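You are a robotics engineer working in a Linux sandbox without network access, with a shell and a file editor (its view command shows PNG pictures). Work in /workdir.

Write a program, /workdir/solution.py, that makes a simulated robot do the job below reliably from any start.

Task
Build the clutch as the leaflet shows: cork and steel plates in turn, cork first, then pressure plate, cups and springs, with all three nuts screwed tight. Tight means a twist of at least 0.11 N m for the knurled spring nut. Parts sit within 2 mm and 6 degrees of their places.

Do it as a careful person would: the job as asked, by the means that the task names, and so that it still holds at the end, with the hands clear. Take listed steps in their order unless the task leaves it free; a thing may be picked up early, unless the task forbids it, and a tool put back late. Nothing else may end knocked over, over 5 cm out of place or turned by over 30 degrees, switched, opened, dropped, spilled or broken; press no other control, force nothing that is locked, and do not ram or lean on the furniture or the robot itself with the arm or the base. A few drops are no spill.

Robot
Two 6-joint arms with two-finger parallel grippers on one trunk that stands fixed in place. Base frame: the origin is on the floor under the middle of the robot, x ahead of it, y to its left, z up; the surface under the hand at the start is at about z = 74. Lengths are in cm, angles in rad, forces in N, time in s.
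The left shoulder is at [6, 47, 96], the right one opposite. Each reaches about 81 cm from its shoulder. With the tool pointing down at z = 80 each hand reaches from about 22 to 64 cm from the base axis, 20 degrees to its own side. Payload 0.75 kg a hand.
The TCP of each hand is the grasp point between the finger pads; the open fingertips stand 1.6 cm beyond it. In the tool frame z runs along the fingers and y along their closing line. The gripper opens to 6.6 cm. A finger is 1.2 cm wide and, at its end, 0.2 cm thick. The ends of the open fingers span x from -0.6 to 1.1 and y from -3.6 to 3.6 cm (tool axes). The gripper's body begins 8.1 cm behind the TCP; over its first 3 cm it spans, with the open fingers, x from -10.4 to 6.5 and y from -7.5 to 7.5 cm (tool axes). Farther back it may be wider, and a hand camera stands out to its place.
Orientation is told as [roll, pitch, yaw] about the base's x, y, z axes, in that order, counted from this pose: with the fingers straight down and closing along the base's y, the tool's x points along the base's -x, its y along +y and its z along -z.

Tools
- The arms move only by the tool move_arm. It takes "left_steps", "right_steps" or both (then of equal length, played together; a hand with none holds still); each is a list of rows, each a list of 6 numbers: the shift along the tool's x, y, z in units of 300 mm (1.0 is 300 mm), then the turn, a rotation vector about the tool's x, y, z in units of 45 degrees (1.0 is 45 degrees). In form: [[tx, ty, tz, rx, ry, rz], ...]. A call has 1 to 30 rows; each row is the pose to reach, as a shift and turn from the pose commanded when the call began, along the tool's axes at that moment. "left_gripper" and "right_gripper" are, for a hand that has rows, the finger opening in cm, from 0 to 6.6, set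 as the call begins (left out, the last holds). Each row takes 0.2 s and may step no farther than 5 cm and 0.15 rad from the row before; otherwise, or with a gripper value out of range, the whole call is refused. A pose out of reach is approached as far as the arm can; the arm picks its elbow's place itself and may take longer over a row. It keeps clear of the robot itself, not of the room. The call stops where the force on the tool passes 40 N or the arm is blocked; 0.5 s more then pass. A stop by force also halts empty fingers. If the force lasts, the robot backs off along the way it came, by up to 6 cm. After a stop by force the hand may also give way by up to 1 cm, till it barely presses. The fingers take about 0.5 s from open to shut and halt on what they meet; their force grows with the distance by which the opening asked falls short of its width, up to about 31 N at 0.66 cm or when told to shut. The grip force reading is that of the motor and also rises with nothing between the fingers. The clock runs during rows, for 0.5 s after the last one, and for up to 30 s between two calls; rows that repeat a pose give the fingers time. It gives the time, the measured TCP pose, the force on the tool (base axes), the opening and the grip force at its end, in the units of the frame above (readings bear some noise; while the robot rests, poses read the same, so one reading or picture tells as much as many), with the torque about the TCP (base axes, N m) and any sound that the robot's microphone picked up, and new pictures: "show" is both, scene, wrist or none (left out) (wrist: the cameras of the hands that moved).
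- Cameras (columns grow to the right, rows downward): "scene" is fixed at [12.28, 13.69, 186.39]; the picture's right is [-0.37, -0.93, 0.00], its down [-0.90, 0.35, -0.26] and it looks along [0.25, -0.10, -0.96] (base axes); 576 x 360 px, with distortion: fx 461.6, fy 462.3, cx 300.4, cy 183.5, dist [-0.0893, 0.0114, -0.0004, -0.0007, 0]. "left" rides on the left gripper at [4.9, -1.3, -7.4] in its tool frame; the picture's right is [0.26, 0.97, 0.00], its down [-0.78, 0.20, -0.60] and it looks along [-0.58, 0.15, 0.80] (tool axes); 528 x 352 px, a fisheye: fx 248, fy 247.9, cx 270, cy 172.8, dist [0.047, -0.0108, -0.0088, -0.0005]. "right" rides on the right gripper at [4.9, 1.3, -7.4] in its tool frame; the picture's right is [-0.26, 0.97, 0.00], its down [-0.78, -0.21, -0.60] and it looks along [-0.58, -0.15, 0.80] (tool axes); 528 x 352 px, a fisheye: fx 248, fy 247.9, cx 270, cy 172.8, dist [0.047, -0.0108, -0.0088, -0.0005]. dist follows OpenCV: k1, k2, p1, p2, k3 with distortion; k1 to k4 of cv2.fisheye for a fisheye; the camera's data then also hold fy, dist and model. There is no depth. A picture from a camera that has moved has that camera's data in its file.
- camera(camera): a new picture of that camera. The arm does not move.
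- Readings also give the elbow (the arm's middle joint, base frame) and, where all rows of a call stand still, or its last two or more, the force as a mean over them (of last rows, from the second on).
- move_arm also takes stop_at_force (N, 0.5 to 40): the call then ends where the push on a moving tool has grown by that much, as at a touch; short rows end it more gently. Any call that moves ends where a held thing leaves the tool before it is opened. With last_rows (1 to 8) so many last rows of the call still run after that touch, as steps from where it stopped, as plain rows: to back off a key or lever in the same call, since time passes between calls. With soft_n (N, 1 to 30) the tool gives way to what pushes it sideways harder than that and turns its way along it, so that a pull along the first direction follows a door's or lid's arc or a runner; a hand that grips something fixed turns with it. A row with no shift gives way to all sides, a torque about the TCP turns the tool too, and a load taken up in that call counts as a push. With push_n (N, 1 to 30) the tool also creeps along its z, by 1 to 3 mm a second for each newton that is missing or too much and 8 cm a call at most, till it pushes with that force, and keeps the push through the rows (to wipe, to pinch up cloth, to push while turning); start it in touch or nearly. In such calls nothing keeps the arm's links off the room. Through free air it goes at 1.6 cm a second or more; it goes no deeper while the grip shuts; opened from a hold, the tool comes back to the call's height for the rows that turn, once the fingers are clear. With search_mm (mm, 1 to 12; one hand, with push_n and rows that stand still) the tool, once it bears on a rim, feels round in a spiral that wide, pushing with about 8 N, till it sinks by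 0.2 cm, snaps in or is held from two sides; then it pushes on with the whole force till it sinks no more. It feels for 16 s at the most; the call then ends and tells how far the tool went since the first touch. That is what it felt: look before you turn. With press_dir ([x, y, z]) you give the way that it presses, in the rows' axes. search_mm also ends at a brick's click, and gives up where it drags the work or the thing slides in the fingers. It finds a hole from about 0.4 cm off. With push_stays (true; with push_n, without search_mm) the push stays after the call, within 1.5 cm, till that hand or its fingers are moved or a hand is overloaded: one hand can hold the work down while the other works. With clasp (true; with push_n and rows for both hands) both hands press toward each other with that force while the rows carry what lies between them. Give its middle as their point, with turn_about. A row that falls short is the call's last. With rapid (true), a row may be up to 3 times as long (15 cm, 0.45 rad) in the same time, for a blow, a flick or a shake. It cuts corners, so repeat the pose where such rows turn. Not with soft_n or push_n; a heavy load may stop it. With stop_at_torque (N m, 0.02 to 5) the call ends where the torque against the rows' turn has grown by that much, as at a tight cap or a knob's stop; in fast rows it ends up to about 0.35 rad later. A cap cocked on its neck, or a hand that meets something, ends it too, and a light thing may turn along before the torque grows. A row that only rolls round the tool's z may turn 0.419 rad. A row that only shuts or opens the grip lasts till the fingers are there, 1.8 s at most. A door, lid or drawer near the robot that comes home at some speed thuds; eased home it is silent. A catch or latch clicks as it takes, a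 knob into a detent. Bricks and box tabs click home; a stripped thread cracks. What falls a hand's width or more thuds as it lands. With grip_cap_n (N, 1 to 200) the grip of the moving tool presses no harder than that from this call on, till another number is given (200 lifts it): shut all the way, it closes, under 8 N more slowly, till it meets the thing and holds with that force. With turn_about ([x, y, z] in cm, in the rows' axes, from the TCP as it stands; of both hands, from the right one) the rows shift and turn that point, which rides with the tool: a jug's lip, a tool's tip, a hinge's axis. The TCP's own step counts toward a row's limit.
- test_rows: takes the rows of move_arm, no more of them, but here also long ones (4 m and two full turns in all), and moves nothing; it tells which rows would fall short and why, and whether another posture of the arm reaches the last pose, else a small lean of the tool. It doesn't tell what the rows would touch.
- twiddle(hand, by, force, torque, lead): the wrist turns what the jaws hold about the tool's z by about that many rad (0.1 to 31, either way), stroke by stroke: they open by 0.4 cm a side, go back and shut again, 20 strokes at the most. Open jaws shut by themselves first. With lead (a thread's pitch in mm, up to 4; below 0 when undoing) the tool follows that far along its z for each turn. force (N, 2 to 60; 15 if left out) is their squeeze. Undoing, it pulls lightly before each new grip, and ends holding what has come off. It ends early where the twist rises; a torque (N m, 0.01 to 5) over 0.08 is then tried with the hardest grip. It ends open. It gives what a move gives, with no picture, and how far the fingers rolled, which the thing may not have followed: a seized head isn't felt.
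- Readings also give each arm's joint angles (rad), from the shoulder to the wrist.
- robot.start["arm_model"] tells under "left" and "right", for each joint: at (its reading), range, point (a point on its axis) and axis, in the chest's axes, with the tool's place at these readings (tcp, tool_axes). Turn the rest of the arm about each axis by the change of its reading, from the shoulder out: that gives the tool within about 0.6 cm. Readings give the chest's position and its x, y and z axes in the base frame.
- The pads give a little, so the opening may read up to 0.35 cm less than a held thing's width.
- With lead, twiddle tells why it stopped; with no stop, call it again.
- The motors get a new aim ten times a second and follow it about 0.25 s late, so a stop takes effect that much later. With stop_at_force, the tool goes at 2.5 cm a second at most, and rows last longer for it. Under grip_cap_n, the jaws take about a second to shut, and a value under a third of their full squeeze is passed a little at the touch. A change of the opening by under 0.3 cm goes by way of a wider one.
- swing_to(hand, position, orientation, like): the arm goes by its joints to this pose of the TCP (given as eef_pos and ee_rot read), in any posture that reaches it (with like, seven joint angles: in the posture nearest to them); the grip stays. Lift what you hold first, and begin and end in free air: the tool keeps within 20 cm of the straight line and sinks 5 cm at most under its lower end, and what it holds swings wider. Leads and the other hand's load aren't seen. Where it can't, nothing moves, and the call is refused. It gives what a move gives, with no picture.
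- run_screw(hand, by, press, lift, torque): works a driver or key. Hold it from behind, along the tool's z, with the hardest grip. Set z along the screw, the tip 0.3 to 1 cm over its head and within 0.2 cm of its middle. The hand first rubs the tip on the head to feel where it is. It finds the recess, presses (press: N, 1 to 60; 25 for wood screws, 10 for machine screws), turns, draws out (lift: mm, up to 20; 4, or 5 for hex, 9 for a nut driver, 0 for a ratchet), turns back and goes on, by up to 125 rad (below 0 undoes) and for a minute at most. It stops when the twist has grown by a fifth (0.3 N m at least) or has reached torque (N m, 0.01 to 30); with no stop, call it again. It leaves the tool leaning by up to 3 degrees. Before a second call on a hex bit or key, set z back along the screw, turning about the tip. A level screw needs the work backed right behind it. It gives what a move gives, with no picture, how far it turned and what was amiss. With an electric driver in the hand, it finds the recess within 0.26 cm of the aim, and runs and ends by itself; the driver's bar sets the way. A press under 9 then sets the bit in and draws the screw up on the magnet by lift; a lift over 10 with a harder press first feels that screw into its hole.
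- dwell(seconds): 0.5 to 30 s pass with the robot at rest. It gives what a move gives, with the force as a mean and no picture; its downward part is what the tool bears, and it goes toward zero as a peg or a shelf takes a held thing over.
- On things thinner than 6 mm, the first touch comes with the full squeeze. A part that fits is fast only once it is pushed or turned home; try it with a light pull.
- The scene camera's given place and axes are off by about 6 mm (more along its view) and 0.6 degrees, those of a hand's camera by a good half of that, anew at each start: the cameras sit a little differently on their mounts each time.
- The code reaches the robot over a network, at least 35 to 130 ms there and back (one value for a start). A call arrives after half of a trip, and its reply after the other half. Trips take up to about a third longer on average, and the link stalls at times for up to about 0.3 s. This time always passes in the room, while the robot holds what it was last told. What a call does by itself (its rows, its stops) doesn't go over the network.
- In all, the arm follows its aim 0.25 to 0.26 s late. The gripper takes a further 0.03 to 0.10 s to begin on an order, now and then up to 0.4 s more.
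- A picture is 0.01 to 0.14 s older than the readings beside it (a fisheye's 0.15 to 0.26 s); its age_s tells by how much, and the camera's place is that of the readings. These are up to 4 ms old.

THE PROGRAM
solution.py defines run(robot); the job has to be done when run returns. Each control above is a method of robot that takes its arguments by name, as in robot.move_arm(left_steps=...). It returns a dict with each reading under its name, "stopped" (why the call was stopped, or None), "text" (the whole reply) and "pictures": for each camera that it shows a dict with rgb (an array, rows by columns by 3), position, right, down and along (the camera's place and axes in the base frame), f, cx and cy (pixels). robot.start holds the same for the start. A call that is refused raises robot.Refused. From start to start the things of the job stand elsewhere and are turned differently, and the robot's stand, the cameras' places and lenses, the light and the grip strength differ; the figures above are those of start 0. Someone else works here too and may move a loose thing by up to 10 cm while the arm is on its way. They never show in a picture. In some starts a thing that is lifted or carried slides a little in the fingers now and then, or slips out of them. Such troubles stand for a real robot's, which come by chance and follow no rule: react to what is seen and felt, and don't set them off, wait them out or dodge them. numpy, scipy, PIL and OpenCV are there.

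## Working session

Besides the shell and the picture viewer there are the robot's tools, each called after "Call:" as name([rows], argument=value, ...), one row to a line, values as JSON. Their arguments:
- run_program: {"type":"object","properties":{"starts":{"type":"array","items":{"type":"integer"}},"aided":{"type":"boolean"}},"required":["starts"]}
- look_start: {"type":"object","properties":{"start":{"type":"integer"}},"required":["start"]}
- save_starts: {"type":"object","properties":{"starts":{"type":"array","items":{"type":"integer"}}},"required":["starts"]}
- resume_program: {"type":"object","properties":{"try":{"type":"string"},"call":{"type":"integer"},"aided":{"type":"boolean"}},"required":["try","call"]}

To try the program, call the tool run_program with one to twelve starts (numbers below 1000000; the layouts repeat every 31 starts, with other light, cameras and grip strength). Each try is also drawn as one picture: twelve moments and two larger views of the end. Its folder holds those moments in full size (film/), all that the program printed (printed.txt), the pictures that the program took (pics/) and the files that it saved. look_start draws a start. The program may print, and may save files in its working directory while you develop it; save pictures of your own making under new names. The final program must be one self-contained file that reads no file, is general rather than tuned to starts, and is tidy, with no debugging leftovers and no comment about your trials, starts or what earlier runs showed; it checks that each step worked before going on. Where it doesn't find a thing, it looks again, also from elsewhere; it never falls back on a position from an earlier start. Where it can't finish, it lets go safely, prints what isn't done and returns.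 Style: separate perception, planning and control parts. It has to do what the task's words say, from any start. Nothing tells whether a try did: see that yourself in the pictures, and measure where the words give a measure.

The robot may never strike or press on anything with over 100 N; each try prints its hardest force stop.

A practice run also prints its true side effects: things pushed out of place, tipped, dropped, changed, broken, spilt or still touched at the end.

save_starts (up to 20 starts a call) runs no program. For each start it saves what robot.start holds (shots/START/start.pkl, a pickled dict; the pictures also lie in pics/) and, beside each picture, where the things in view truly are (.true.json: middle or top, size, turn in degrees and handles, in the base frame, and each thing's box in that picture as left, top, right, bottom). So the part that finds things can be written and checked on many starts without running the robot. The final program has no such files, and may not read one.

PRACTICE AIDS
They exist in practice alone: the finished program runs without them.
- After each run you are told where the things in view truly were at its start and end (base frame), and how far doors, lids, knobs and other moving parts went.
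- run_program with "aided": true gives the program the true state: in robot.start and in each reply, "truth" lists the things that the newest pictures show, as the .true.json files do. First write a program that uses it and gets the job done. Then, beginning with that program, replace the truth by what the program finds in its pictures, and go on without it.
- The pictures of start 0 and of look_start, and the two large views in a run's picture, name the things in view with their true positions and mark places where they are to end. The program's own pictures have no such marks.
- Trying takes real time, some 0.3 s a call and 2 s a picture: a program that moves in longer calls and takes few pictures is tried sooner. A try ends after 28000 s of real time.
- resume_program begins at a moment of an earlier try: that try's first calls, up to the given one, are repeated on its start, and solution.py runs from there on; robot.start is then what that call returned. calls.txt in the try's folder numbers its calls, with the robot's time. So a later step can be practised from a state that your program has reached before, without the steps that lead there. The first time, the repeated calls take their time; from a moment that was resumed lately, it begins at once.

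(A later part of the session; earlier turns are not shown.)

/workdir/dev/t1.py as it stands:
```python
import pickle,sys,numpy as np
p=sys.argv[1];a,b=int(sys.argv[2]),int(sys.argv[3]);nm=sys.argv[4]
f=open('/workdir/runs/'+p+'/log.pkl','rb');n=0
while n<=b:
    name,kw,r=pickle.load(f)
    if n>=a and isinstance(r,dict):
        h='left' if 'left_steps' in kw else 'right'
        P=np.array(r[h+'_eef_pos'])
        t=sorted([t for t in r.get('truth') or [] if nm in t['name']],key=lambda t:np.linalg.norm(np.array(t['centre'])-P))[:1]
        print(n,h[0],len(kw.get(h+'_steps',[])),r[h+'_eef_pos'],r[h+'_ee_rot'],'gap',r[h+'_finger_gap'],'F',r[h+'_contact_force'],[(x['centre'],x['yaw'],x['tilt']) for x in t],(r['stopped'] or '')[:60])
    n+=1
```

Call:
run_program(starts=[62,65,66,69,71,78,79,83,86,89,92], aided=true)

```text
start 62: the program ran to its end; ended at 1507 s after 691 calls; force stops 1, the hardest at 43 N; side effects: none; picture: runs/024_start62/film.png
truly, at the start (base frame, cm): clutch basket middle [50.5, 8.6, 78.3], turned -88.0 degrees; cork plate middle [37.5, 33.9, 76.5], turned -83.0 degrees; steel plate middle [36.6, -14.3, 76.4], turned -108.0 degrees; cork plate middle [51.1, 33.4, 76.5], turned -71.0 degrees; steel plate middle [35.7, -28.1, 76.4], turned -91.0 degrees; cork plate middle [38.1, 47.7, 76.5], turned -98.0 degrees; steel plate middle [49.3, -29.0, 76.4], turned -114.0 degrees; cork plate middle [51.6, 47.2, 76.5], turned -77.0 degrees; pressure plate middle [46.4, -23.3, 77.0], turned 92.0 degrees; spring cup middle [27.1, 26.3, 75.0], turned 178.0 degrees; clutch spring middle [32.2, 20.6, 75.5], turned 82.0 degrees; spring cup middle [32.1, 2.7, 75.0], turned 176.0 degrees; clutch spring middle [57.9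, 20.2, 75.5], turned 98.0 degrees; spring cup middle [29.3, 14.8, 75.0], turned -107.0 degrees; clutch spring middle [34.7, 6.2, 75.5], turned -152.0 degrees; knurled spring nut middle [45.9, -0.8, 74.7], turned 176.0 degrees
truly, at the end (base frame, cm): clutch basket middle [50.2, 9.0, 78.3], turned -87.0 degrees; cork plate middle [50.2, 9.0, 78.8], turned 93.0 degrees; cork plate middle [50.2, 9.0, 79.8], turned -87.0 degrees; cork plate middle [50.2, 9.0, 78.3], turned -147.0 degrees; cork plate middle [50.2, 9.0, 79.3], turned -147.0 degrees; pressure plate middle [50.2, 9.0, 80.8], turned 153.0 degrees; spring cup middle [49.3, 7.1, 79.6], turned -150.0 degrees; clutch spring middle [49.0, 10.7, 80.2], turned 113.0 degrees; spring cup middle [52.3, 9.1, 79.6], turned -152.0 degrees; clutch spring middle [49.2, 7.1, 80.2], turned 85.0 degrees; spring cup middle [49.1, 10.7, 79.6], turned -106.0 degrees; clutch spring middle [52.2, 9.1, 80.2], turned -137.0 degrees; knurled spring nut middle [49.1, 10.8, 82.5], turned 101.0 degrees; knurled spring nut middle [52.3, 9.1, 82.5], turned 16.0 degrees; clutch parts board middle [44.4, 37.5, 75.1], turned -92.0 degrees; folded blue t-shirt middle [45.9, -68.4, 76.9], turned -89.0 degrees
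Setback: the nut is not where it was
Setback: the nut is not where it was
Setback: stopped in row 1 (left hand): the force on the tool passed its limit at 43 N (the readings are from after the stop); the commanded pose is now the measured one
Cannot go on: the nut cannot be taken from where it lies
Not put in: nut

start 65: the program ran to its end; ended at 1901 s after 1027 calls; force stops 0; side effects: none; picture: runs/024_start65/film.png
truly, at the start (base frame, cm): clutch basket middle [52.0, 3.0, 78.3], turned -89.0 degrees; cork plate middle [44.0, 27.4, 76.5], turned -83.0 degrees; steel plate middle [40.9, -20.5, 76.4], turned -102.0 degrees; cork plate middle [57.6, 27.1, 76.5], turned -71.0 degrees; steel plate middle [41.4, -34.2, 76.4], turned -84.0 degrees; cork plate middle [44.3, 41.2, 76.5], turned -98.0 degrees; steel plate middle [55.0, -33.8, 76.4], turned -108.0 degrees; cork plate middle [57.9, 40.9, 76.5], turned -77.0 degrees; pressure plate middle [42.5, -34.6, 77.3], turned 159.0 degrees; spring cup middle [31.9, 19.8, 75.0], turned -35.0 degrees; clutch spring middle [37.2, -1.8, 75.5], turned -55.0 degrees; spring cup middle [32.8, 4.9, 75.0], turned 32.0 degrees; clutch spring middle [31.0, 8.9, 75.5], turned -93.0 degrees; spring cup middle [38.9, 17.7, 76.4], turned -161.0 degrees; clutch spring middle [31.0, -12.6, 75.5], turned 42.0 degrees; knurled spring nut middle [32.3, -1.9, 74.8], turned 28.0 degrees
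truly, at the end (base frame, cm): clutch basket middle [50.9, 4.2, 78.3], turned -95.0 degrees; cork plate middle [50.9, 4.2, 78.3], turned -155.0 degrees; cork plate middle [50.9, 4.1, 79.3], turned -35.0 degrees; cork plate middle [50.9, 4.2, 79.8], turned 145.0 degrees; cork plate middle [50.9, 4.2, 78.8], turned -155.0 degrees; pressure plate middle [50.8, 4.1, 80.8], turned 144.0 degrees; spring cup middle [50.0, 6.0, 79.6], turned -72.0 degrees; clutch spring middle [53.0, 3.9, 80.2], turned -45.0 degrees; spring cup middle [53.0, 4.0, 79.6], turned 24.0 degrees; clutch spring middle [50.0, 6.1, 80.2], turned -84.0 degrees; spring cup middle [49.7, 2.5, 79.6], turned 88.0 degrees; clutch spring middle [49.7, 2.5, 80.2], turned 52.0 degrees; knurled spring nut middle [50.0, 6.1, 82.5], turned 39.0 degrees; knurled spring nut middle [53.0, 4.0, 82.5], turned -116.0 degrees; knurled spring nut middle [51.7, 5.5, 81.2], turned -47.0 degrees; clutch parts board middle [50.9, 31.0, 75.1], turned -92.0 degrees
Setback: the cork plate does not go down
Setback: the pressure plate is not where it was
Setback: the basket is not where it was
Setback: the nut's thread did not catch
Setback: the nut's thread did not catch
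Setback: the fingers missed the nut on its stud
Setback: the fingers missed the nut on its stud
Setback: the fingers missed the nut on its stud
Setback: the fingers missed the nut on its stud
Setback: the fingers missed the nut on its stud
Setback: the fingers missed the nut on its stud
Setback: the fingers missed the nut on its stud
Setback: the fingers missed the nut on its stud
Setback: the fingers missed the nut on its stud
Setback: the fingers missed the nut on its stud
Setback: the fingers missed the nut on its stud
Setback: the fingers missed the nut on its stud
Not felt to be tight: 1 of the nuts

start 66: the program ran to its end; ended at 1580 s after 762 calls; force stops 0; side effects: none; picture: runs/024_start66/film.png
truly, at the start (base frame, cm): clutch basket middle [47.0, 24.1, 78.3], turned 108.0 degrees; cork plate middle [40.5, 51.0, 76.5], turned -74.0 degrees; steel plate middle [38.3, -2.6, 76.4], turned -103.0 degrees; cork plate middle [54.0, 52.7, 76.5], turned -62.0 degrees; steel plate middle [38.4, -16.4, 76.4], turned -86.0 degrees; cork plate middle [38.8, 64.7, 76.5], turned -89.0 degrees; steel plate middle [52.0, -16.2, 76.7], turned -109.0 degrees; cork plate middle [52.3, 66.4, 76.5], turned -68.0 degrees; pressure plate middle [49.7, -10.5, 76.8], turned 157.0 degrees; spring cup middle [31.6, 28.0, 75.0], turned 72.0 degrees; clutch spring middle [49.6, 41.0, 76.9], turned 32.0 degrees; spring cup middle [61.7, 18.6, 75.0], turned 60.0 degrees; clutch spring middle [64.1, 29.0, 75.5], turned -151.0 degrees; spring cup middle [67.0, 53.0, 75.0], turned -99.0 degrees; clutch spring middle [58.0, 16.0, 75.5], turned -119.0 degrees; knurled spring nut middle [31.3, 22.8, 74.8], turned 160.0 degrees
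truly, at the end (base frame, cm): clutch basket middle [46.1, 24.6, 78.3], turned 105.0 degrees; cork plate middle [46.1, 24.6, 79.8], turned -75.0 degrees; pressure plate middle [46.1, 24.7, 80.8], turned -135.0 degrees; spring cup middle [44.0, 24.1, 79.6], turned 70.0 degrees; clutch spring middle [44.0, 24.1, 80.2], turned -1.0 degrees; spring cup middle [46.6, 26.7, 79.6], turned 30.0 degrees; clutch spring middle [46.6, 26.7, 80.2], turned -171.0 degrees; spring cup middle [47.5, 23.2, 79.6], turned -131.0 degrees; clutch spring middle [47.5, 23.2, 80.2], turned -123.0 degrees; knurled spring nut middle [47.6, 23.1, 82.5], turned 168.0 degrees; knurled spring nut middle [46.6, 26.7, 82.5], turned 2.0 degrees; knurled spring nut middle [44.1, 24.1, 82.5], turned 59.0 degrees; folded blue t-shirt middle [50.9, -53.4, 76.9], turned -89.0 degrees; clutch parts board middle [46.8, 55.6, 75.1], turned -83.0 degrees; folded blue t-shirt middle [52.6, -52.9, 74.9], turned -91.0 degrees
Setback: the steel plate slipped out
Setback: a part slipped out of the fingers
Setback: the basket is not where it was
The clutch is built, and all three nuts are tight.

start 69: the program ran to its end; ended at 893 s after 384 calls; force stops 0; side effects: none; picture: runs/024_start69/film.png
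truly, at the start (base frame, cm): clutch basket middle [52.8, 13.7, 78.3], turned 27.0 degrees; cork plate middle [51.7, 37.7, 76.5], turned -81.0 degrees; steel plate middle [51.7, -9.7, 76.4], turned -104.0 degrees; cork plate middle [65.3, 37.7, 76.5], turned -69.0 degrees; steel plate middle [51.7, -23.5, 76.4], turned -87.0 degrees; cork plate middle [51.7, 51.5, 76.5], turned -96.0 degrees; steel plate middle [65.3, -23.5, 76.4], turned -110.0 degrees; cork plate middle [65.3, 51.5, 76.5], turned -75.0 degrees; pressure plate middle [59.4, -14.1, 77.0], turned 107.0 degrees; spring cup middle [42.6, 40.9, 75.0], turned 68.0 degrees; clutch spring middle [70.7, 23.6, 75.5], turned -68.0 degrees; spring cup middle [66.0, 9.4, 75.0], turned 15.0 degrees; clutch spring middle [58.5, 25.9, 76.9], turned 177.0 degrees; spring cup middle [67.3, 23.8, 75.0], turned -161.0 degrees; clutch spring middle [69.2, -8.7, 76.9], turned -91.0 degrees; knurled spring nut middle [43.4, -1.1, 74.7], turned 92.0 degrees
truly, at the end (base frame, cm): clutch basket middle [49.3, 14.6, 78.3], turned 30.0 degrees; cork plate middle [49.4, 14.6, 78.8], turned -150.0 degrees; cork plate middle [49.4, 14.6, 79.3], turned -30.0 degrees; cork plate middle [49.4, 14.6, 78.3], turned -150.0 degrees; cork plate middle [49.4, 14.6, 79.8], turned -90.0 degrees; pressure plate middle [49.3, 14.6, 80.8], turned 30.0 degrees; spring cup middle [48.2, 16.5, 79.6], turned 54.0 degrees; clutch spring middle [48.2, 12.9, 80.2], turned -75.0 degrees; spring cup middle [51.4, 14.6, 79.6], turned 91.0 degrees; clutch spring middle [48.2, 16.5, 80.2], turned 161.0 degrees; spring cup middle [48.2, 12.8, 79.6], turned -134.0 degrees; clutch spring middle [69.2, -8.7, 76.9], turned -91.0 degrees; knurled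 spring nut middle [43.4, -1.1, 74.7], turned 92.0 degrees; knurled spring nut middle [42.9, -13.8, 74.8], turned 172.0 degrees; knurled spring nut middle [42.0, -23.9, 74.8], turned -93.0 degrees; clutch parts board middle [58.5, 41.5, 75.1], turned -90.0 degrees
Cannot go on: the spring cannot be taken from where it lies
Not put in: spring, nut, nut, nut

start 71: the program ran to its end; ended at 1452 s after 748 calls; force stops 0; side effects: none; picture: runs/024_start71/film.png
truly, at the start (base frame, cm): clutch basket middle [51.2, 24.5, 78.3], turned -91.0 degrees; cork plate middle [43.7, 49.2, 76.5], turned -79.0 degrees; steel plate middle [39.0, -1.1, 76.4], turned -101.0 degrees; cork plate middle [57.3, 49.6, 76.5], turned -67.0 degrees; steel plate middle [39.8, -14.8, 76.4], turned -82.0 degrees; cork plate middle [43.3, 63.0, 76.5], turned -94.0 degrees; steel plate middle [53.4, -14.1, 76.4], turned -107.0 degrees; cork plate middle [56.9, 63.4, 76.5], turned -73.0 degrees; pressure plate middle [44.4, -6.8, 77.2], turned 169.0 degrees; spring cup middle [38.9, 32.4, 75.0], turned 25.0 degrees; clutch spring middle [31.2, 53.2, 75.5], turned 113.0 degrees; spring cup middle [31.9, 57.0, 75.0], turned 77.0 degrees; clutch spring middle [61.0, 16.9, 75.5], turned 21.0 degrees; spring cup middle [31.3, 31.4, 75.0], turned 114.0 degrees; clutch spring middle [43.4, 13.7, 74.6], turned -177.0 degrees; knurled spring nut middle [39.3, 8.1, 76.2], turned 175.0 degrees
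truly, at the end (base frame, cm): clutch basket middle [50.6, 24.8, 78.3], turned -91.0 degrees; cork plate middle [50.6, 24.8, 79.8], turned -31.0 degrees; cork plate middle [50.6, 24.8, 79.3], turned -151.0 degrees; pressure plate middle [50.6, 24.9, 80.8], turned -91.0 degrees; spring cup middle [49.5, 23.1, 79.6], turned 88.0 degrees; clutch spring middle [52.6, 24.8, 80.2], turned 65.0 degrees; spring cup middle [49.6, 26.7, 79.6], turned 29.0 degrees; clutch spring middle [49.6, 26.7, 80.2], turned -43.0 degrees; spring cup middle [52.7, 24.8, 79.6], turned 111.0 degrees; clutch spring middle [49.5, 23.1, 80.2], turned 86.0 degrees; knurled spring nut middle [52.7, 24.8, 82.5], turned -163.0 degrees; knurled spring nut middle [49.6, 26.7, 82.5], turned 153.0 degrees; knurled spring nut middle [49.6, 23.0, 82.5], turned -140.0 degrees; folded blue t-shirt middle [50.9, -53.4, 76.9], turned -89.0 degrees; folded blue t-shirt middle [52.6, -52.9, 74.9], turned -91.0 degrees; clutch parts board middle [50.4, 53.2, 75.1], turned -88.0 degrees
The clutch is built, and all three nuts are tight.

start 78: the program ran to its end; ended at 1586 s after 758 calls; force stops 0; side effects: none; picture: runs/024_start78/film.png
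truly, at the start (base frame, cm): clutch basket middle [51.5, 14.0, 78.3], turned -90.0 degrees; cork plate middle [41.7, 37.7, 76.5], turned -81.0 degrees; steel plate middle [39.7, -13.0, 76.4], turned -97.0 degrees; cork plate middle [55.3, 37.7, 76.5], turned -69.0 degrees; steel plate middle [41.5, -26.7, 76.4], turned -80.0 degrees; cork plate middle [41.7, 51.5, 76.5], turned -96.0 degrees; steel plate middle [55.0, -25.0, 76.4], turned -103.0 degrees; cork plate middle [55.3, 51.5, 76.5], turned -75.0 degrees; pressure plate middle [55.1, -14.5, 77.0], turned 44.0 degrees; spring cup middle [32.3, 53.9, 75.0], turned -56.0 degrees; clutch spring middle [63.7, 6.5, 75.5], turned -176.0 degrees; spring cup middle [56.3, 25.5, 76.4], turned -159.0 degrees; clutch spring middle [37.9, 7.4, 75.5], turned 126.0 degrees; spring cup middle [40.1, 22.5, 75.0], turned -156.0 degrees; clutch spring middle [41.2, 18.9, 75.5], turned 148.0 degrees; knurled spring nut middle [37.2, 13.5, 74.8], turned -166.0 degrees
truly, at the end (base frame, cm): clutch basket middle [49.3, 16.1, 78.3], turned -90.0 degrees; cork plate middle [49.3, 16.0, 79.8], turned -150.0 degrees; pressure plate middle [49.3, 16.0, 80.8], turned 28.0 degrees; spring cup middle [51.4, 16.0, 79.6], turned 151.0 degrees; clutch spring middle [48.2, 14.2, 80.2], turned 150.0 degrees; spring cup middle [48.2, 14.3, 79.6], turned -99.0 degrees; clutch spring middle [48.3, 17.8, 80.2], turned 136.0 degrees; spring cup middle [48.3, 17.9, 79.6], turned -155.0 degrees; clutch spring middle [51.4, 16.0, 80.2], turned 160.0 degrees; knurled spring nut middle [51.4, 16.1, 82.5], turned -156.0 degrees; knurled spring nut middle [48.2, 14.3, 82.5], turned -85.0 degrees; knurled spring nut middle [48.2, 17.9, 82.5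], turned 129.0 degrees; clutch parts board middle [48.5, 41.5, 75.1], turned -90.0 degrees; folded blue t-shirt middle [50.9, -63.4, 76.9], turned -89.0 degrees; folded blue t-shirt middle [52.6, -62.9, 74.9], turned -91.0 degrees; clutch fittings board middle [46.9, -15.9, 75.1], turned -83.0 degrees
The clutch is built, and all three nuts are tight.

start 79: the program ran to its end; ended at 776 s after 277 calls; force stops 1, the hardest at 40 N; side effects: none; picture: runs/024_start79/film.png
truly, at the start (base frame, cm): clutch basket middle [55.4, -0.6, 78.3], turned -94.0 degrees; cork plate middle [46.7, 22.7, 76.5], turned -81.0 degrees; steel plate middle [47.2, -26.3, 76.4], turned -102.0 degrees; cork plate middle [60.3, 22.7, 76.5], turned -69.0 degrees; steel plate middle [47.7, -40.1, 76.4], turned -83.0 degrees; cork plate middle [46.7, 36.5, 76.5], turned -96.0 degrees; steel plate middle [61.3, -39.6, 76.4], turned -108.0 degrees; cork plate middle [60.3, 36.5, 76.5], turned -75.0 degrees; pressure plate middle [60.8, -40.8, 77.3], turned -72.0 degrees; spring cup middle [43.1, 7.4, 74.9], turned -174.0 degrees; clutch spring middle [41.4, -4.6, 75.5], turned 7.0 degrees; spring cup middle [66.6, 8.6, 75.0], turned 34.0 degrees; spring cup middle [36.0, 23.9, 75.0], turned -142.0 degrees; clutch spring middle [42.1, -0.4, 75.5], turned -147.0 degrees; knurled spring nut middle [38.0, -28.3, 74.8], turned 102.0 degrees; knurled spring nut middle [36.3, -0.3, 74.8], turned 74.0 degrees
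truly, at the end (base frame, cm): clutch basket middle [55.6, -0.5, 78.3], turned -93.0 degrees; cork plate middle [55.6, -0.5, 79.3], turned -153.0 degrees; steel plate middle [55.6, -0.5, 79.0], turned -33.0 degrees; cork plate middle [55.6, -0.5, 78.3], turned -33.0 degrees; steel plate middle [54.8, 1.1, 81.2], turned -99.0 degrees; cork plate middle [56.8, -1.3, 81.0], turned -159.0 degrees; cork plate middle [55.6, -0.5, 78.8], turned -153.0 degrees; pressure plate middle [47.8, -53.3, 74.8], turned -88.0 degrees; spring cup middle [43.1, 7.4, 74.9], turned -174.0 degrees; clutch spring middle [41.4, -4.6, 75.5], turned 7.0 degrees; spring cup middle [66.6, 8.6, 75.0], turned 34.0 degrees; spring cup middle [36.0, 23.9, 75.0], turned -142.0 degrees; clutch spring middle [42.1, -0.4, 75.5], turned -147.0 degrees; knurled spring nut middle [38.0, -28.3, 74.8], turned 102.0 degrees; knurled spring nut middle [36.3, -0.3, 74.8], turned 74.0 degrees; knurled spring nut middle [42.2, -7.7, 74.8], turned -155.0 degrees
Setback: stopped in row 2 (left hand): the force on the tool passed its limit at 40 N (the readings are from after the stop); the commanded pose is now the measured one
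Setback: the cork plate is not where it was
Cannot go on: the steel plate does not sit in its place
Not put in: steel plate, cork plate, pressure plate, spring cup, spring cup, spring cup, spring, spring, spring, nut, nut, nut

start 83: the program ran to its end; ended at 1319 s after 614 calls; force stops 0; side effects: none; picture: runs/024_start83/film.png
truly, at the start (base frame, cm): clutch basket middle [55.0, 28.9, 78.3], turned -98.0 degrees; cork plate middle [46.8, 54.9, 76.5], turned -78.0 degrees; steel plate middle [45.6, 2.7, 76.4], turned -99.0 degrees; cork plate middle [60.3, 55.6, 76.5], turned -66.0 degrees; steel plate middle [46.7, -11.0, 76.4], turned -80.0 degrees; cork plate middle [46.0, 68.7, 76.5], turned -93.0 degrees; steel plate middle [60.3, -9.9, 76.4], turned -105.0 degrees; cork plate middle [59.6, 69.4, 76.5], turned -72.0 degrees; pressure plate middle [45.6, -11.5, 77.3], turned -40.0 degrees; spring cup middle [37.1, 30.2, 75.0], turned -142.0 degrees; clutch spring middle [65.7, 26.5, 75.5], turned -9.0 degrees; spring cup middle [41.8, 42.8, 76.4], turned 110.0 degrees; clutch spring middle [41.1, 20.0, 75.5], turned -156.0 degrees; spring cup middle [35.6, 58.5, 75.0], turned -151.0 degrees; clutch spring middle [56.0, 11.4, 76.9], turned -61.0 degrees; knurled spring nut middle [42.4, 31.2, 74.8], turned -174.0 degrees
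truly, at the end (base frame, cm): clutch basket middle [54.4, 29.4, 78.3], turned -95.0 degrees; cork plate middle [54.4, 29.3, 79.8], turned -155.0 degrees; pressure plate middle [54.4, 29.3, 80.8], turned 25.0 degrees; spring cup middle [56.5, 29.2, 79.6], turned -134.0 degrees; clutch spring middle [53.2, 27.7, 80.2], turned 77.0 degrees; spring cup middle [53.2, 27.7, 79.6], turned 137.0 degrees; clutch spring middle [56.5, 29.2, 80.2], turned -136.0 degrees; spring cup middle [53.5, 31.2, 79.6], turned 157.0 degrees; clutch spring middle [53.5, 31.3, 80.2], turned -55.0 degrees; knurled spring nut middle [53.5, 31.3, 82.5], turned -156.0 degrees; knurled spring nut middle [67.2, 14.1, 74.7], turned 92.0 degrees; knurled spring nut middle [56.5, 29.2, 82.5], turned -90.0 degrees; folded blue t-shirt middle [55.9, -48.4, 76.9], turned -89.0 degrees; clutch parts board middle [53.3, 59.0, 75.1], turned -87.0 degrees; folded blue t-shirt middle [57.6, -47.9, 74.9], turned -91.0 degrees
Setback: the pressure plate is not where it was
Cannot go on: the nut cannot be taken from where it lies
Not put in: nut

start 86: the program ran to its end; ended at 1638 s after 812 calls; force stops 0; side effects: none; picture: runs/024_start86/film.png
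truly, at the start (base frame, cm): clutch basket middle [50.7, 17.8, 78.3], turned -89.0 degrees; cork plate middle [34.8, 45.4, 76.5], turned -88.0 degrees; steel plate middle [36.7, -4.7, 76.4], turned -104.0 degrees; cork plate middle [48.3, 43.8, 76.5], turned -76.0 degrees; steel plate middle [36.7, -18.5, 76.4], turned -85.0 degrees; cork plate middle [36.5, 59.1, 76.5], turned -103.0 degrees; steel plate middle [50.3, -18.5, 76.4], turned -110.0 degrees; cork plate middle [50.0, 57.5, 76.5], turned -82.0 degrees; pressure plate middle [35.0, -13.3, 77.3], turned -177.0 degrees; spring cup middle [61.4, 45.9, 75.0], turned 43.0 degrees; clutch spring middle [36.6, 15.9, 75.5], turned 135.0 degrees; spring cup middle [43.2, 32.7, 76.4], turned -123.0 degrees; clutch spring middle [38.6, 34.3, 76.9], turned 152.0 degrees; spring cup middle [28.4, 19.0, 75.0], turned 3.0 degrees; clutch spring middle [59.4, -4.5, 75.5], turned -122.0 degrees; knurled spring nut middle [61.4, -8.2, 74.8], turned -27.0 degrees
truly, at the end (base frame, cm): clutch basket middle [48.9, 18.7, 78.3], turned -95.0 degrees; cork plate middle [48.9, 18.7, 79.8], turned 145.0 degrees; pressure plate middle [48.9, 18.8, 80.8], turned -95.0 degrees; spring cup middle [47.7, 17.1, 79.6], turned -36.0 degrees; clutch spring middle [50.9, 18.6, 80.2], turned 144.0 degrees; spring cup middle [48.0, 20.6, 79.6], turned -141.0 degrees; clutch spring middle [48.0, 20.7, 80.2], turned 112.0 degrees; spring cup middle [51.0, 18.6, 79.6], turned 16.0 degrees; clutch spring middle [47.6, 17.1, 80.2], turned -116.0 degrees; knurled spring nut middle [48.0, 20.6, 82.5], turned -9.0 degrees; knurled spring nut middle [51.0, 18.6, 82.5], turned -22.0 degrees; knurled spring nut middle [47.7, 17.0, 82.5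], turned -47.0 degrees; clutch parts board middle [42.0, 48.4, 75.1], turned -97.0 degrees; folded blue t-shirt middle [45.9, -58.4, 76.9], turned -89.0 degrees; folded blue t-shirt middle [47.6, -57.9, 74.9], turned -91.0 degrees
Setback: the basket is not where it was
The clutch is built, and all three nuts are tight.

start 89: the program ran to its end; ended at 1585 s after 795 calls; force stops 0; side effects: none; picture: runs/024_start89/film.png
truly, at the start (base frame, cm): clutch basket middle [53.9, 3.5, 78.3], turned -90.0 degrees; cork plate middle [43.3, 28.7, 76.5], turned -77.0 degrees; steel plate middle [41.3, -19.6, 76.4], turned -102.0 degrees; cork plate middle [56.9, 29.7, 76.5], turned -65.0 degrees; steel plate middle [41.8, -33.4, 76.4], turned -85.0 degrees; cork plate middle [42.3, 42.4, 76.5], turned -92.0 degrees; steel plate middle [55.4, -32.9, 76.4], turned -108.0 degrees; cork plate middle [55.8, 43.4, 76.5], turned -71.0 degrees; pressure plate middle [54.2, -22.8, 76.9], turned 100.0 degrees; spring cup middle [36.0, 17.9, 74.9], turned -51.0 degrees; clutch spring middle [42.7, 16.6, 76.9], turned 84.0 degrees; spring cup middle [32.1, 0.4, 75.0], turned -49.0 degrees; clutch spring middle [33.7, 25.7, 75.5], turned 110.0 degrees; spring cup middle [30.6, -6.3, 75.0], turned 162.0 degrees; clutch spring middle [38.3, -0.1, 75.5], turned -159.0 degrees; knurled spring nut middle [41.6, -3.0, 74.8], turned -149.0 degrees
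truly, at the end (base frame, cm): clutch basket middle [53.7, 3.6, 78.3], turned -91.0 degrees; cork plate middle [53.7, 3.6, 78.3], turned -151.0 degrees; cork plate middle [53.7, 3.6, 78.8], turned -31.0 degrees; cork plate middle [53.7, 3.6, 79.3], turned 89.0 degrees; cork plate middle [53.7, 3.6, 79.8], turned -151.0 degrees; pressure plate middle [53.6, 3.6, 80.8], turned 29.0 degrees; spring cup middle [52.6, 1.8, 79.6], turned 179.0 degrees; clutch spring middle [52.6, 5.4, 80.2], turned 109.0 degrees; spring cup middle [52.6, 5.4, 79.6], turned -37.0 degrees; clutch spring middle [52.6, 1.8, 80.2], turned 134.0 degrees; spring cup middle [55.8, 3.5, 79.6], turned -123.0 degrees; clutch spring middle [55.8, 3.5, 80.2], turned -164.0 degrees; knurled spring nut middle [55.8, 3.6, 82.5], turned -112.0 degrees; knurled spring nut middle [52.6, 1.8, 82.5], turned -75.0 degrees; knurled spring nut middle [52.7, 5.4, 82.5], turned -85.0 degrees; clutch parts board middle [49.8, 33.0, 75.1], turned -86.0 degrees
Setback: the steel plate slipped out
Setback: a part slipped out of the fingers
Setback: the fingers missed the spring cup
The clutch is built, and all three nuts are tight.

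start 92: the program ran to its end; ended at 1827 s after 865 calls; force stops 0; side effects: none; picture: runs/024_start92/film.png
truly, at the start (base frame, cm): clutch basket middle [50.4, 13.2, 78.3], turned -88.0 degrees; cork plate middle [41.5, 42.3, 76.5], turned -88.0 degrees; steel plate middle [42.7, -13.0, 76.4], turned -106.0 degrees; cork plate middle [55.0, 40.6, 76.5], turned -76.0 degrees; steel plate middle [42.3, -26.8, 76.4], turned -89.0 degrees; cork plate middle [43.2, 56.0, 76.5], turned -103.0 degrees; steel plate middle [55.9, -27.2, 76.4], turned -112.0 degrees; cork plate middle [56.7, 54.3, 76.5], turned -82.0 degrees; pressure plate middle [58.2, -16.6, 77.0], turned 82.0 degrees; spring cup middle [39.3, 22.8, 75.0], turned -55.0 degrees; clutch spring middle [60.8, 16.2, 75.5], turned 102.0 degrees; spring cup middle [33.7, 22.9, 75.0], turned 28.0 degrees; clutch spring middle [61.7, 26.9, 74.6], turned 76.0 degrees; spring cup middle [31.1, 8.1, 75.0], turned 91.0 degrees; clutch spring middle [54.5, -2.6, 76.9], turned -139.0 degrees; knurled spring nut middle [31.9, -23.7, 74.8], turned -62.0 degrees
truly, at the end (base frame, cm): clutch basket middle [48.9, 13.7, 78.3], turned -96.0 degrees; cork plate middle [48.9, 13.6, 79.8], turned -156.0 degrees; pressure plate middle [48.9, 13.6, 80.8], turned 25.0 degrees; spring cup middle [48.0, 15.6, 79.6], turned -63.0 degrees; clutch spring middle [51.0, 13.5, 80.2], turned 91.0 degrees; spring cup middle [51.0, 13.4, 79.6], turned 23.0 degrees; clutch spring middle [47.7, 11.9, 80.2], turned -87.0 degrees; spring cup middle [47.7, 11.9, 79.6], turned 63.0 degrees; clutch spring middle [48.0, 15.6, 80.2], turned -89.0 degrees; knurled spring nut middle [47.7, 12.0, 82.5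], turned 91.0 degrees; knurled spring nut middle [48.0, 15.6, 82.5], turned -71.0 degrees; knurled spring nut middle [51.0, 13.5, 82.5], turned 148.0 degrees; clutch parts board middle [48.6, 45.3, 75.1], turned -97.0 degrees; folded blue t-shirt middle [50.9, -63.4, 76.9], turned -89.0 degrees; folded blue t-shirt middle [52.6, -62.9, 74.9], turned -91.0 degrees
Setback: the spring cup is not where it was
Setback: the spring is not where it was
Setback: the spring is not where it was
Setback: the spring is not where it was
Setback: a part slipped out of the fingers
Setback: the basket is not where it was
The clutch is built, and all three nuts are tight.
```

```bash
cd /workdir; grep -h "END" runs/024_*/notes.txt; grep -n "SEAT\|MOVE\|SETBACK\|LAID\|eased\|STOPPED\|IMPASSE\|ASIDE" runs/024_start79/notes.txt | cut -c1-260
```

```text
[691] END sim 1507 real 3201 cpu 359 rss 331
[1027] END sim 1901 real 4179 cpu 242 rss 327
[762] END sim 1580 real 3422 cpu 308 rss 326
[384] END sim 893 real 1894 cpu 263 rss 326
[748] END sim 1452 real 3236 cpu 269 rss 326
[758] END sim 1586 real 3767 cpu 347 rss 321
[277] END sim 776 real 1541 cpu 202 rss 327
[614] END sim 1319 real 2678 cpu 282 rss 325
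[812] END sim 1638 real 3518 cpu 312 rss 327
[795] END sim 1585 real 3591 cpu 306 rss 325
[865] END sim 1827 real 4170 cpu 370 rss 325
42:[38] SEAT cork plate sim 168 real 360
43:[38] MOVE cork plate 2.35 left 30 True [60.96 22.25 76.56] yaw -9.3 lean 0.2
71:[55] LAID cork plate hang 0.04 [-0.02 -0.15  4.49] yaw -0.1 lean 0.7 want [0.  0.  4.5] yaw 0.0 lean 0.0 0.52 174 ('TRUE', [55.4, -0.6, 78.3], -34.0, 0) ('TRUE', [55.4, -0.6, 78.3], -94.0, 0)
72:[55] SEAT steel plate sim 199 real 410
73:[55] ASIDE pressure plate 0.02 right
89:[72] MOVE steel plate 2.74 right 30 True [ 61.49 -40.2   76.7 ] yaw -18.6 lean 1.8
121:[93] LAID steel plate hang 1.65 [ 0.01 -0.14  5.54] yaw 30.3 lean 11.0 want [0.  0.  4.7] yaw 30.0 lean 0.0 0.57 220 ('TRUE', [55.4, -0.5, 79.5], -33.0, 11) ('TRUE', [55.4, -0.6, 78.3], -94.0, 0)
124:[94] LAID steel plate hang 1.65 [ 0.03 -0.16  5.56] yaw 30.1 lean 10.6 want [0.  0.  4.7] yaw 30.0 lean 0.0 0.53 223 ('TRUE', [55.4, -0.5, 79.5], -33.0, 11) ('TRUE', [55.4, -0.6, 78.3], -94.0, 0)
127:[99] eased twist -0 [-0.35  0.02  0.32  0.  ]
130:[100] LAID steel plate hang 1.62 [ 0.03 -0.08  5.5 ] yaw 29.1 lean 11.1 want [0.  0.  4.7] yaw 30.0 lean 0.0 0.68 178 ('TRUE', [55.4, -0.6, 79.5], -35.0, 11) ('TRUE', [55.4, -0.6, 78.3], -94.0, 0)
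133:[101] LAID steel plate hang 1.61 [ 0.05 -0.05  5.48] yaw 29.2 lean 11.3 want [0.  0.  4.7] yaw 30.0 lean 0.0 0.59 231 ('TRUE', [55.4, -0.6, 79.5], -35.0, 11) ('TRUE', [55.4, -0.6, 78.3], -94.0, 0)
136:[106] eased twist 1 [-0.48 -0.34  0.08  0.  ]
139:[107] LAID steel plate hang 1.87 [-0.01 -0.11  5.76] yaw 28.8 lean 10.9 want [0.  0.  4.7] yaw 30.0 lean 0.0 0.40 130 ('TRUE', [55.6, -0.5, 78.5], -33.0, 0) ('TRUE', [55.6, -0.5, 78.3], -93.0, 0)
142:[108] LAID steel plate hang 0.53 [ 0.   -0.24  4.94] yaw 32.9 lean 3.9 want [0.  0.  4.7] yaw 30.0 lean 0.0 0.46 187 ('TRUE', [55.6, -0.5, 78.5], -33.0, 0) ('TRUE', [55.6, -0.5, 78.3], -93.0, 0)
149:[118] eased twist -3 [-1.08  0.51 -0.35 -0.  ]
152:[119] LAID steel plate hang -0.01 [-0.07 -0.09  4.62] yaw 29.6 lean 1.0 want [0.  0.  4.7] yaw 30.0 lean 0.0 0.68 63 ('TRUE', [55.6, -0.5, 78.5], -33.0, 0) ('TRUE', [55.6, -0.5, 78.3], -93.0, 0)
153:[119] SEAT cork plate sim 373 real 763
154:[119] MOVE cork plate 2.47 left 30 True [61.06 36.01 76.49] yaw -15.5 lean 0.3
182:[136] LAID cork plate hang 0.03 [-0.07 -0.1   4.99] yaw -0.4 lean 0.5 want [0. 0. 5.] yaw 0.0 lean 0.0 0.56 198 ('TRUE', [55.6, -0.5, 78.8], -153.0, 0) ('TRUE', [55.6, -0.5, 78.3], -93.0, 0)
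183:[136] SEAT steel plate sim 406 real 825
184:[136] MOVE steel plate 3.39 right 30 True [ 47.6  -26.82  76.25] yaw -13.1 lean 0.5
213:[155] LAID steel plate hang 0.11 [ 0.07 -0.14  5.17] yaw 30.8 lean 1.9 want [0.  0.  5.2] yaw 30.0 lean 0.0 0.46 171 ('TRUE', [55.6, -0.5, 79.0], -32.0, 0) ('TRUE', [55.6, -0.5, 78.3], -93.0, 0)
214:[155] SEAT cork plate sim 457 real 963
215:[155] MOVE cork plate 2.46 left 30 True [47.34 22.32 76.5 ] yaw -21.4 lean 1.0
243:[174] STOPPED stopped in row 2 (left hand): the force on the tool passed its limit at 40 N (the readings are from after the stop); the commanded pose is now the mea
245:[174] SETBACK stopped in row 2 (left hand): the force on the tool passed its limit at 40 N (the readings are from after the stop); the commanded pose is now the measured one
256:[180] SETBACK the cork plate is not where it was
265:[186] MOVE cork plate 3.95 left 30 True [47.34 36.06 76.53] yaw 23.7 lean 0.4
319:[208] LAID cork plate hang 2.50 [0.31 0.05 7.07] yaw -22.3 lean 12.6 want [0.  0.  5.5] yaw 0.0 lean 0.0 0.56 210 ('TRUE', [55.7, -0.9, 81.0], -155.0, 12) ('TRUE', [55.6, -0.5, 78.3], -93.0, 0)
323:[209] LAID cork plate hang 1.57 [-0.11 -0.23  6.4 ] yaw 0.2 lean 9.1 want [0.  0.  5.5] yaw 0.0 lean 0.0 0.34 284 ('TRUE', [55.7, -0.9, 81.0], -155.0, 12) ('TRUE', [55.6, -0.5, 78.3], -93.0, 0)
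334:[216] eased twist -0 [-0.45 -0.35  0.1  -0.  ]
338:[217] LAID cork plate hang 0.02 [ 0.1  -0.1   5.46] yaw 0.2 lean 0.8 want [0.  0.  5.5] yaw 0.0 lean 0.0 0.35 247 ('TRUE', [55.6, -0.5, 79.3], -153.0, 0) ('TRUE', [55.6, -0.5, 78.3], -93.0, 0)
339:[217] SEAT steel plate sim 608 real 1211
340:[217] MOVE steel plate 5.02 right -15 False [ 47.89 -40.58  76.38] yaw 6.3 lean 0.4
372:[233] MOVE steel plate 2.97 right 30 True [ 44.47 -21.24  76.32] yaw 105.9 lean 2.0
429:[256] LAID steel plate hang 1.94 [-0.11 -0.31  6.91] yaw 26.9 lean 9.7 want [0.  0.  5.7] yaw 30.0 lean 0.0 0.59 264 ('TRUE', [55.4, -0.3, 80.9], -96.0, 9) ('TRUE', [55.6, -0.5, 78.3], -93.0, 0)
433:[257] LAID steel plate hang 1.86 [-0.15 -0.24  6.9 ] yaw 27.1 lean 8.9 want [0.  0.  5.7] yaw 30.0 lean 0.0 0.64 282 ('TRUE', [55.4, -0.3, 80.9], -96.0, 9) ('TRUE', [55.6, -0.5, 78.3], -93.0, 0)
443:[263] eased twist 3 [-0.9  -0.42 -0.32  0.  ]
447:[264] LAID steel plate hang 1.61 [-0.15  0.14  7.03] yaw 26.1 lean 3.8 want [0.  0.  5.7] yaw 30.0 lean 0.0 0.20 163 ('TRUE', [56.1, 0.0, 81.3], -95.0, 3) ('TRUE', [55.6, -0.5, 78.3], -93.0, 0)
451:[265] LAID steel plate hang 0.55 [ 0.02 -0.22  5.9 ] yaw 30.5 lean 4.6 want [0.  0.  5.7] yaw 30.0 lean 0.0 0.24 274 ('TRUE', [55.6, -0.5, 79.0], -33.0, 0) ('TRUE', [55.6, -0.5, 78.3], -93.0, 0)
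455:[266] LAID steel plate hang 1.73 [-0.33  0.33  7.23] yaw 27.6 lean 2.7 want [0.  0.  5.7] yaw 30.0 lean 0.0 0.76 282 ('TRUE', [56.1, 0.0, 81.3], -95.0, 3) ('TRUE', [55.6, -0.5, 78.3], -93.0, 0)
465:[272] eased twist 2 [-0.26 -0.35  0.95  0.  ]
469:[273] LAID steel plate hang 0.41 [-0.16  0.08  5.82] yaw 32.1 lean 3.9 want [0.  0.  5.7] yaw 30.0 lean 0.0 0.23 163 ('TRUE', [55.6, -0.5, 79.0], -33.0, 0) ('TRUE', [55.6, -0.5, 78.3], -93.0, 0)
473:[274] LAID steel plate hang 0.17 [ 0.09 -0.06  5.8 ] yaw 26.8 lean 0.9 want [0.  0.  5.7] yaw 30.0 lean 0.0 0.26 267 ('TRUE', [55.6, -0.5, 79.0], -33.0, 0) ('TRUE', [55.6, -0.5, 78.3], -93.0, 0)
477:[275] LAID steel plate hang 1.57 [ 0.09 -0.24  6.79] yaw 29.6 lean 6.4 want [0.  0.  5.7] yaw 30.0 lean 0.0 0.25 282 ('TRUE', [55.6, -0.5, 79.0], -33.0, 0) ('TRUE', [55.6, -0.5, 78.3], -93.0, 0)
481:[276] LAID steel plate hang 0.54 [ 0.11 -0.16  5.88] yaw 25.6 lean 4.9 want [0.  0.  5.7] yaw 30.0 lean 0.0 0.25 282 ('TRUE', [55.6, -0.5, 79.0], -33.0, 0) ('TRUE', [55.6, -0.5, 78.3], -93.0, 0)
482:[276] IMPASSE the steel plate does not sit in its place
```

```bash
cd /workdir; sed -n 215,264p runs/024_start79/notes.txt | cut -c1-230; python3 dev/t1.py 024_start79 160 181 cork | cut -c1-250
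```

```text
[155] MOVE cork plate 2.46 left 30 True [47.34 22.32 76.5 ] yaw -21.4 lean 1.0
[157] sight cork plate [47.32 22.29 76.65] yaw -21.4 lean 0.1 0.66 254 [-0.02 -0.03  0.15] ('TRUE', [46.7, 22.7, 76.5], -81.0, 0)
[158] sight cork plate [47.32 22.33 76.65] yaw -21.2 lean 0.1 0.61 232 [0.   0.04 0.01] ('TRUE', [46.7, 22.7, 76.5], -81.0, 0)
[159]     edge -1.00 [ 0.07 -0.05  0.06 -0.  ]
[160]     edge -0.78 [ 0.11 -0.1   0.01 -0.  ]
[161]     edge -0.19 [-0.05 -0.05 -0.02 -0.  ]
[162] gap 1.74 of 1.8099999999999996 [-0.12  0.06 -0.12 -0.  ]
[163] held [-0.03 -0.05 -0.01  0.06 -0.01  0.16] 0.55 194 gap 1.74 [47.37 22.29 81.29] yaw -80.9 lean 0.1 ('TRUE', [46.8, 22.7, 81.1], -80.0, 0)
[164] held [ 0.01  0.01 -0.    0.02 -0.17  0.06] 0.61 193 gap 1.74 [56.09 -0.85 86.05] yaw -153.5 lean 0.7 ('TRUE', [55.6, -0.3, 85.9], -153.0, 1)
[164]   basket 0.56 284 [56.21 -1.05 73.98] yaw -92.9 lean 0.3 ('TRUE', [55.6, -0.5, 78.3], -93.0, 0)
[164]   in basket [-0.2  -0.2  12.07] yaw -60.5 lean 0.6
[166]     edge -0.96 [ 0.05  0.03  0.15 -0.  ]
[166] held [-0.01  0.01  0.   -0.07 -0.04 -0.04] 0.62 193 gap 1.74 [56.23 -1.09 83.43] yaw -152.8 lean 1.0 ('TRUE', [55.7, -0.6, 83.2], -152.0, 1)
[166]   basket 0.43 319 [56.08 -0.94 73.75] yaw -93.0 lean 0.7 ('TRUE', [55.6, -0.5, 78.3], -93.0, 0)
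[166]   in basket [0.08 0.06 9.69] yaw -59.7 lean 0.6
[167]     edge 0.00 [-0.02  0.02  0.13 -0.  ]
[167] lined [-0.02  0.02  0.04 -0.  ]
[168]     edge -1.98 [ 0.02  0.01 -0.03 -0.  ]
[168] held [-0.01  0.    0.01  0.04  0.13  0.01] 0.61 193 gap 1.74 [56.14 -1.01 81.35] yaw -153.0 lean 1.3 ('TRUE', [55.6, -0.5, 81.2], -153.0, 1)
[168]   basket 0.38 228 [56.18 -0.98 73.91] yaw -92.9 lean 0.3 ('TRUE', [55.6, -0.5, 78.3], -93.0, 0)
[168]   in basket [ 0.02 -0.07  7.44] yaw -60.1 lean 1.1
[168] lined [0.08 0.02 0.14 0.  ]
[169]     edge -0.55 [ 0.02  0.02 -0.03  0.  ]
[170]     edge -0.16 [ 0.01  0.02 -0.14  0.  ]
[171]     edge -0.19 [ 0.01  0.02 -0.2   0.  ]
[172]     edge -0.20 [ 0.02 -0.01 -0.18 -0.  ]
[173]     edge -0.18 [ 0.    0.02 -0.19  0.  ]
[173] lowered [ 0.    0.02 -0.19  0.  ]
[174] STOPPED stopped in row 2 (left hand): the force on the tool passed its limit at 40 N (the readings are from after the stop); the commanded pose is now the mea
[174] TEXT stops so far: 1, the hardest at 40 N
[174] SETBACK stopped in row 2 (left hand): the force on the tool passed its limit at 40 N (the readings are from after the stop); the commanded pose is now the measured one
[175] TEXT stops so far: 1, the hardest at 40 N
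[176] TEXT stops so far: 1, the hardest at 40 N
[176] held [-0.01 -0.   -0.02 -0.27 -0.13  0.22] 0.09 215 gap 2.94 [63.88 16.2  81.89] yaw -120.3 lean 0.8 ('TRUE', [55.6, -0.5, 79.3], -153.0, 0)
[177] TEXT stops so far: 1, the hardest at 40 N
[178] TEXT stops so far: 1, the hardest at 40 N
[178]     edge -0.64 [ 0.17 -0.03  0.22  0.  ]
[178] put miss [ 0.17 -0.03  0.01  0.  ]
[179] TEXT stops so far: 1, the hardest at 40 N
[180] TEXT stops so far: 1, the hardest at 40 N
[180] sight cork plate [63.46 15.74 76.34] yaw -120.1 lean 1.9 0.10 261 [-0.2  -0.76 -0.26] ('TRUE', [55.6, -0.5, 78.3], -33.0, 0)
[180] SETBACK the cork plate is not where it was
[181] TEXT stops so far: 1, the hardest at 40 N
[182] TEXT stops so far: 1, the hardest at 40 N
[183] TEXT stops so far: 1, the hardest at 40 N
[184] TEXT stops so far: 1, the hardest at 40 N
[184] suspect cork plate 0.31 [57.36 -5.16 76.6 ] yaw -1.8 lean 0.8
[185] TEXT stops so far: 1, the hardest at 40 N
[186] TEXT stops so far: 1, the hardest at 40 N
[186] identify cork plate [57.03  1.11 76.78] yaw -29.6 lean 2.7 0.23 224 ('TRUE', [55.6, -0.5, 78.3], -33.0, 0)
160 l 2 [47.58, 18.31, 78.15] [0.063, -0.539, 0.108] gap 2.81 F [-1.7, 1.7, 1.3] [([46.7, 22.7, 76.5], -81.0, 0)] 
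161 l 1 [47.73, 18.26, 77.98] [0.058, -0.546, 0.11] gap 2.81 F [-1.4, 1.4, 1.5] [([46.7, 22.7, 76.5], -81.0, 0)] 
162 l 3 [47.8, 18.15, 78.02] [0.051, -0.55, 0.115] gap 1.74 F [0.1, 0.2, -0.8] [([46.8, 22.6, 76.5], -81.0, 0)] 
163 l 6 [47.82, 18.29, 82.62] [0.052, -0.551, 0.126] gap 1.74 F [-0.8, 0.9, -1.9] [([46.8, 22.7, 81.1], -80.0, 0)] 
164 l 16 [51.5, -2.1, 86.78] [0.014, -0.494, -1.124] gap 1.74 F [-6.8, 6.2, -0.7] [([55.6, -0.3, 85.9], -153.0, 1)] 
165 l 2 [51.94, -2.19, 85.25] [0.024, -0.484, -1.117] gap 1.74 F [-6.1, 6.2, -0.3] [([55.9, -0.4, 84.4], -152.0, 0)] 
166 l 2 [51.66, -2.39, 84.21] [0.006, -0.48, -1.11] gap 1.74 F [-4.4, 3.2, 0.3] [([55.7, -0.6, 83.2], -152.0, 1)] 
167 l 1 [51.62, -2.31, 84.07] [0.009, -0.477, -1.115] gap 1.74 F [3.3, -2.9, -0.4] [([55.7, -0.5, 83.1], -153.0, 1)] 
168 l 3 [51.54, -2.3, 82.14] [0.005, -0.473, -1.115] gap 1.74 F [-0.3, 0.5, 1.5] [([55.6, -0.5, 81.2], -153.0, 1)] 
169 l 2 [51.58, -2.3, 81.6] [0.009, -0.473, -1.119] gap 1.74 F [0.2, -0.7, 2.0] [([55.6, -0.5, 80.6], -153.0, 1)] 
170 l 1 [51.59, -2.3, 81.58] [0.009, -0.473, -1.12] gap 1.74 F [-3.7, 3.4, 3.4] [([55.6, -0.5, 80.6], -153.0, 1)] 
171 l 1 [51.59, -2.3, 81.58] [0.01, -0.473, -1.12] gap 1.74 F [-4.4, 6.4, 5.8] [([55.6, -0.5, 80.6], -153.0, 1)] 
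172 l 1 [51.59, -2.3, 81.57] [0.009, -0.473, -1.113] gap 1.74 F [-5.5, 6.4, 8.4] [([55.6, -0.5, 80.6], -152.0, 1)] 
173 l 1 [51.6, -2.31, 81.57] [0.011, -0.473, -1.117] gap 1.74 F [-7.4, 9.7, 9.5] [([55.6, -0.5, 80.6], -153.0, 1)] 
174 l 3 [51.66, -2.36, 81.41] [0.009, -0.482, -1.112] gap 2.95 F [0.9, 0.3, 0.0] [([55.6, -0.5, 79.3], -153.0, 0)] stopped in row 2 (left hand): the force on the tool passed i
175 l 6 [51.92, -2.39, 87.49] [0.025, -0.499, -1.119] gap 2.94 F [0.1, 1.1, -2.1] [([55.6, -0.5, 79.3], -153.0, 0)] 
176 l 10 [60.87, 12.81, 82.68] [0.035, -0.51, -0.557] gap 2.94 F [1.5, -0.1, 2.4] [([55.6, -0.5, 79.3], -153.0, 0)] 
177 l 4 [60.58, 12.83, 78.33] [0.028, -0.49, -0.559] gap 2.94 F [-1.4, -0.1, 0.3] [([55.6, -0.5, 78.3], -33.0, 0)] 
178 l 2 [60.64, 13.06, 77.43] [0.04, -0.485, -0.562] gap 2.94 F [-4.5, 3.0, 1.6] [([55.6, -0.5, 78.3], -33.0, 0)] 
179 l 3 [60.71, 13.12, 77.46] [0.045, -0.487, -0.562] gap 3.46 F [-2.1, 1.3, -1.4] [([55.6, -0.5, 78.3], -33.0, 0)] 
180 l 5 [60.86, 13.06, 82.05] [0.044, -0.496, -0.556] gap 3.46 F [-1.3, -0.3, -1.6] [([55.6, -0.5, 79.3], -153.0, 0)] 
181 l 5 [60.85, 13.07, 86.65] [0.044, -0.496, -0.559] gap 3.46 F [-1.3, 0.7, -1.8] [([55.6, -0.5, 79.3], -153.0, 0)] 
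```

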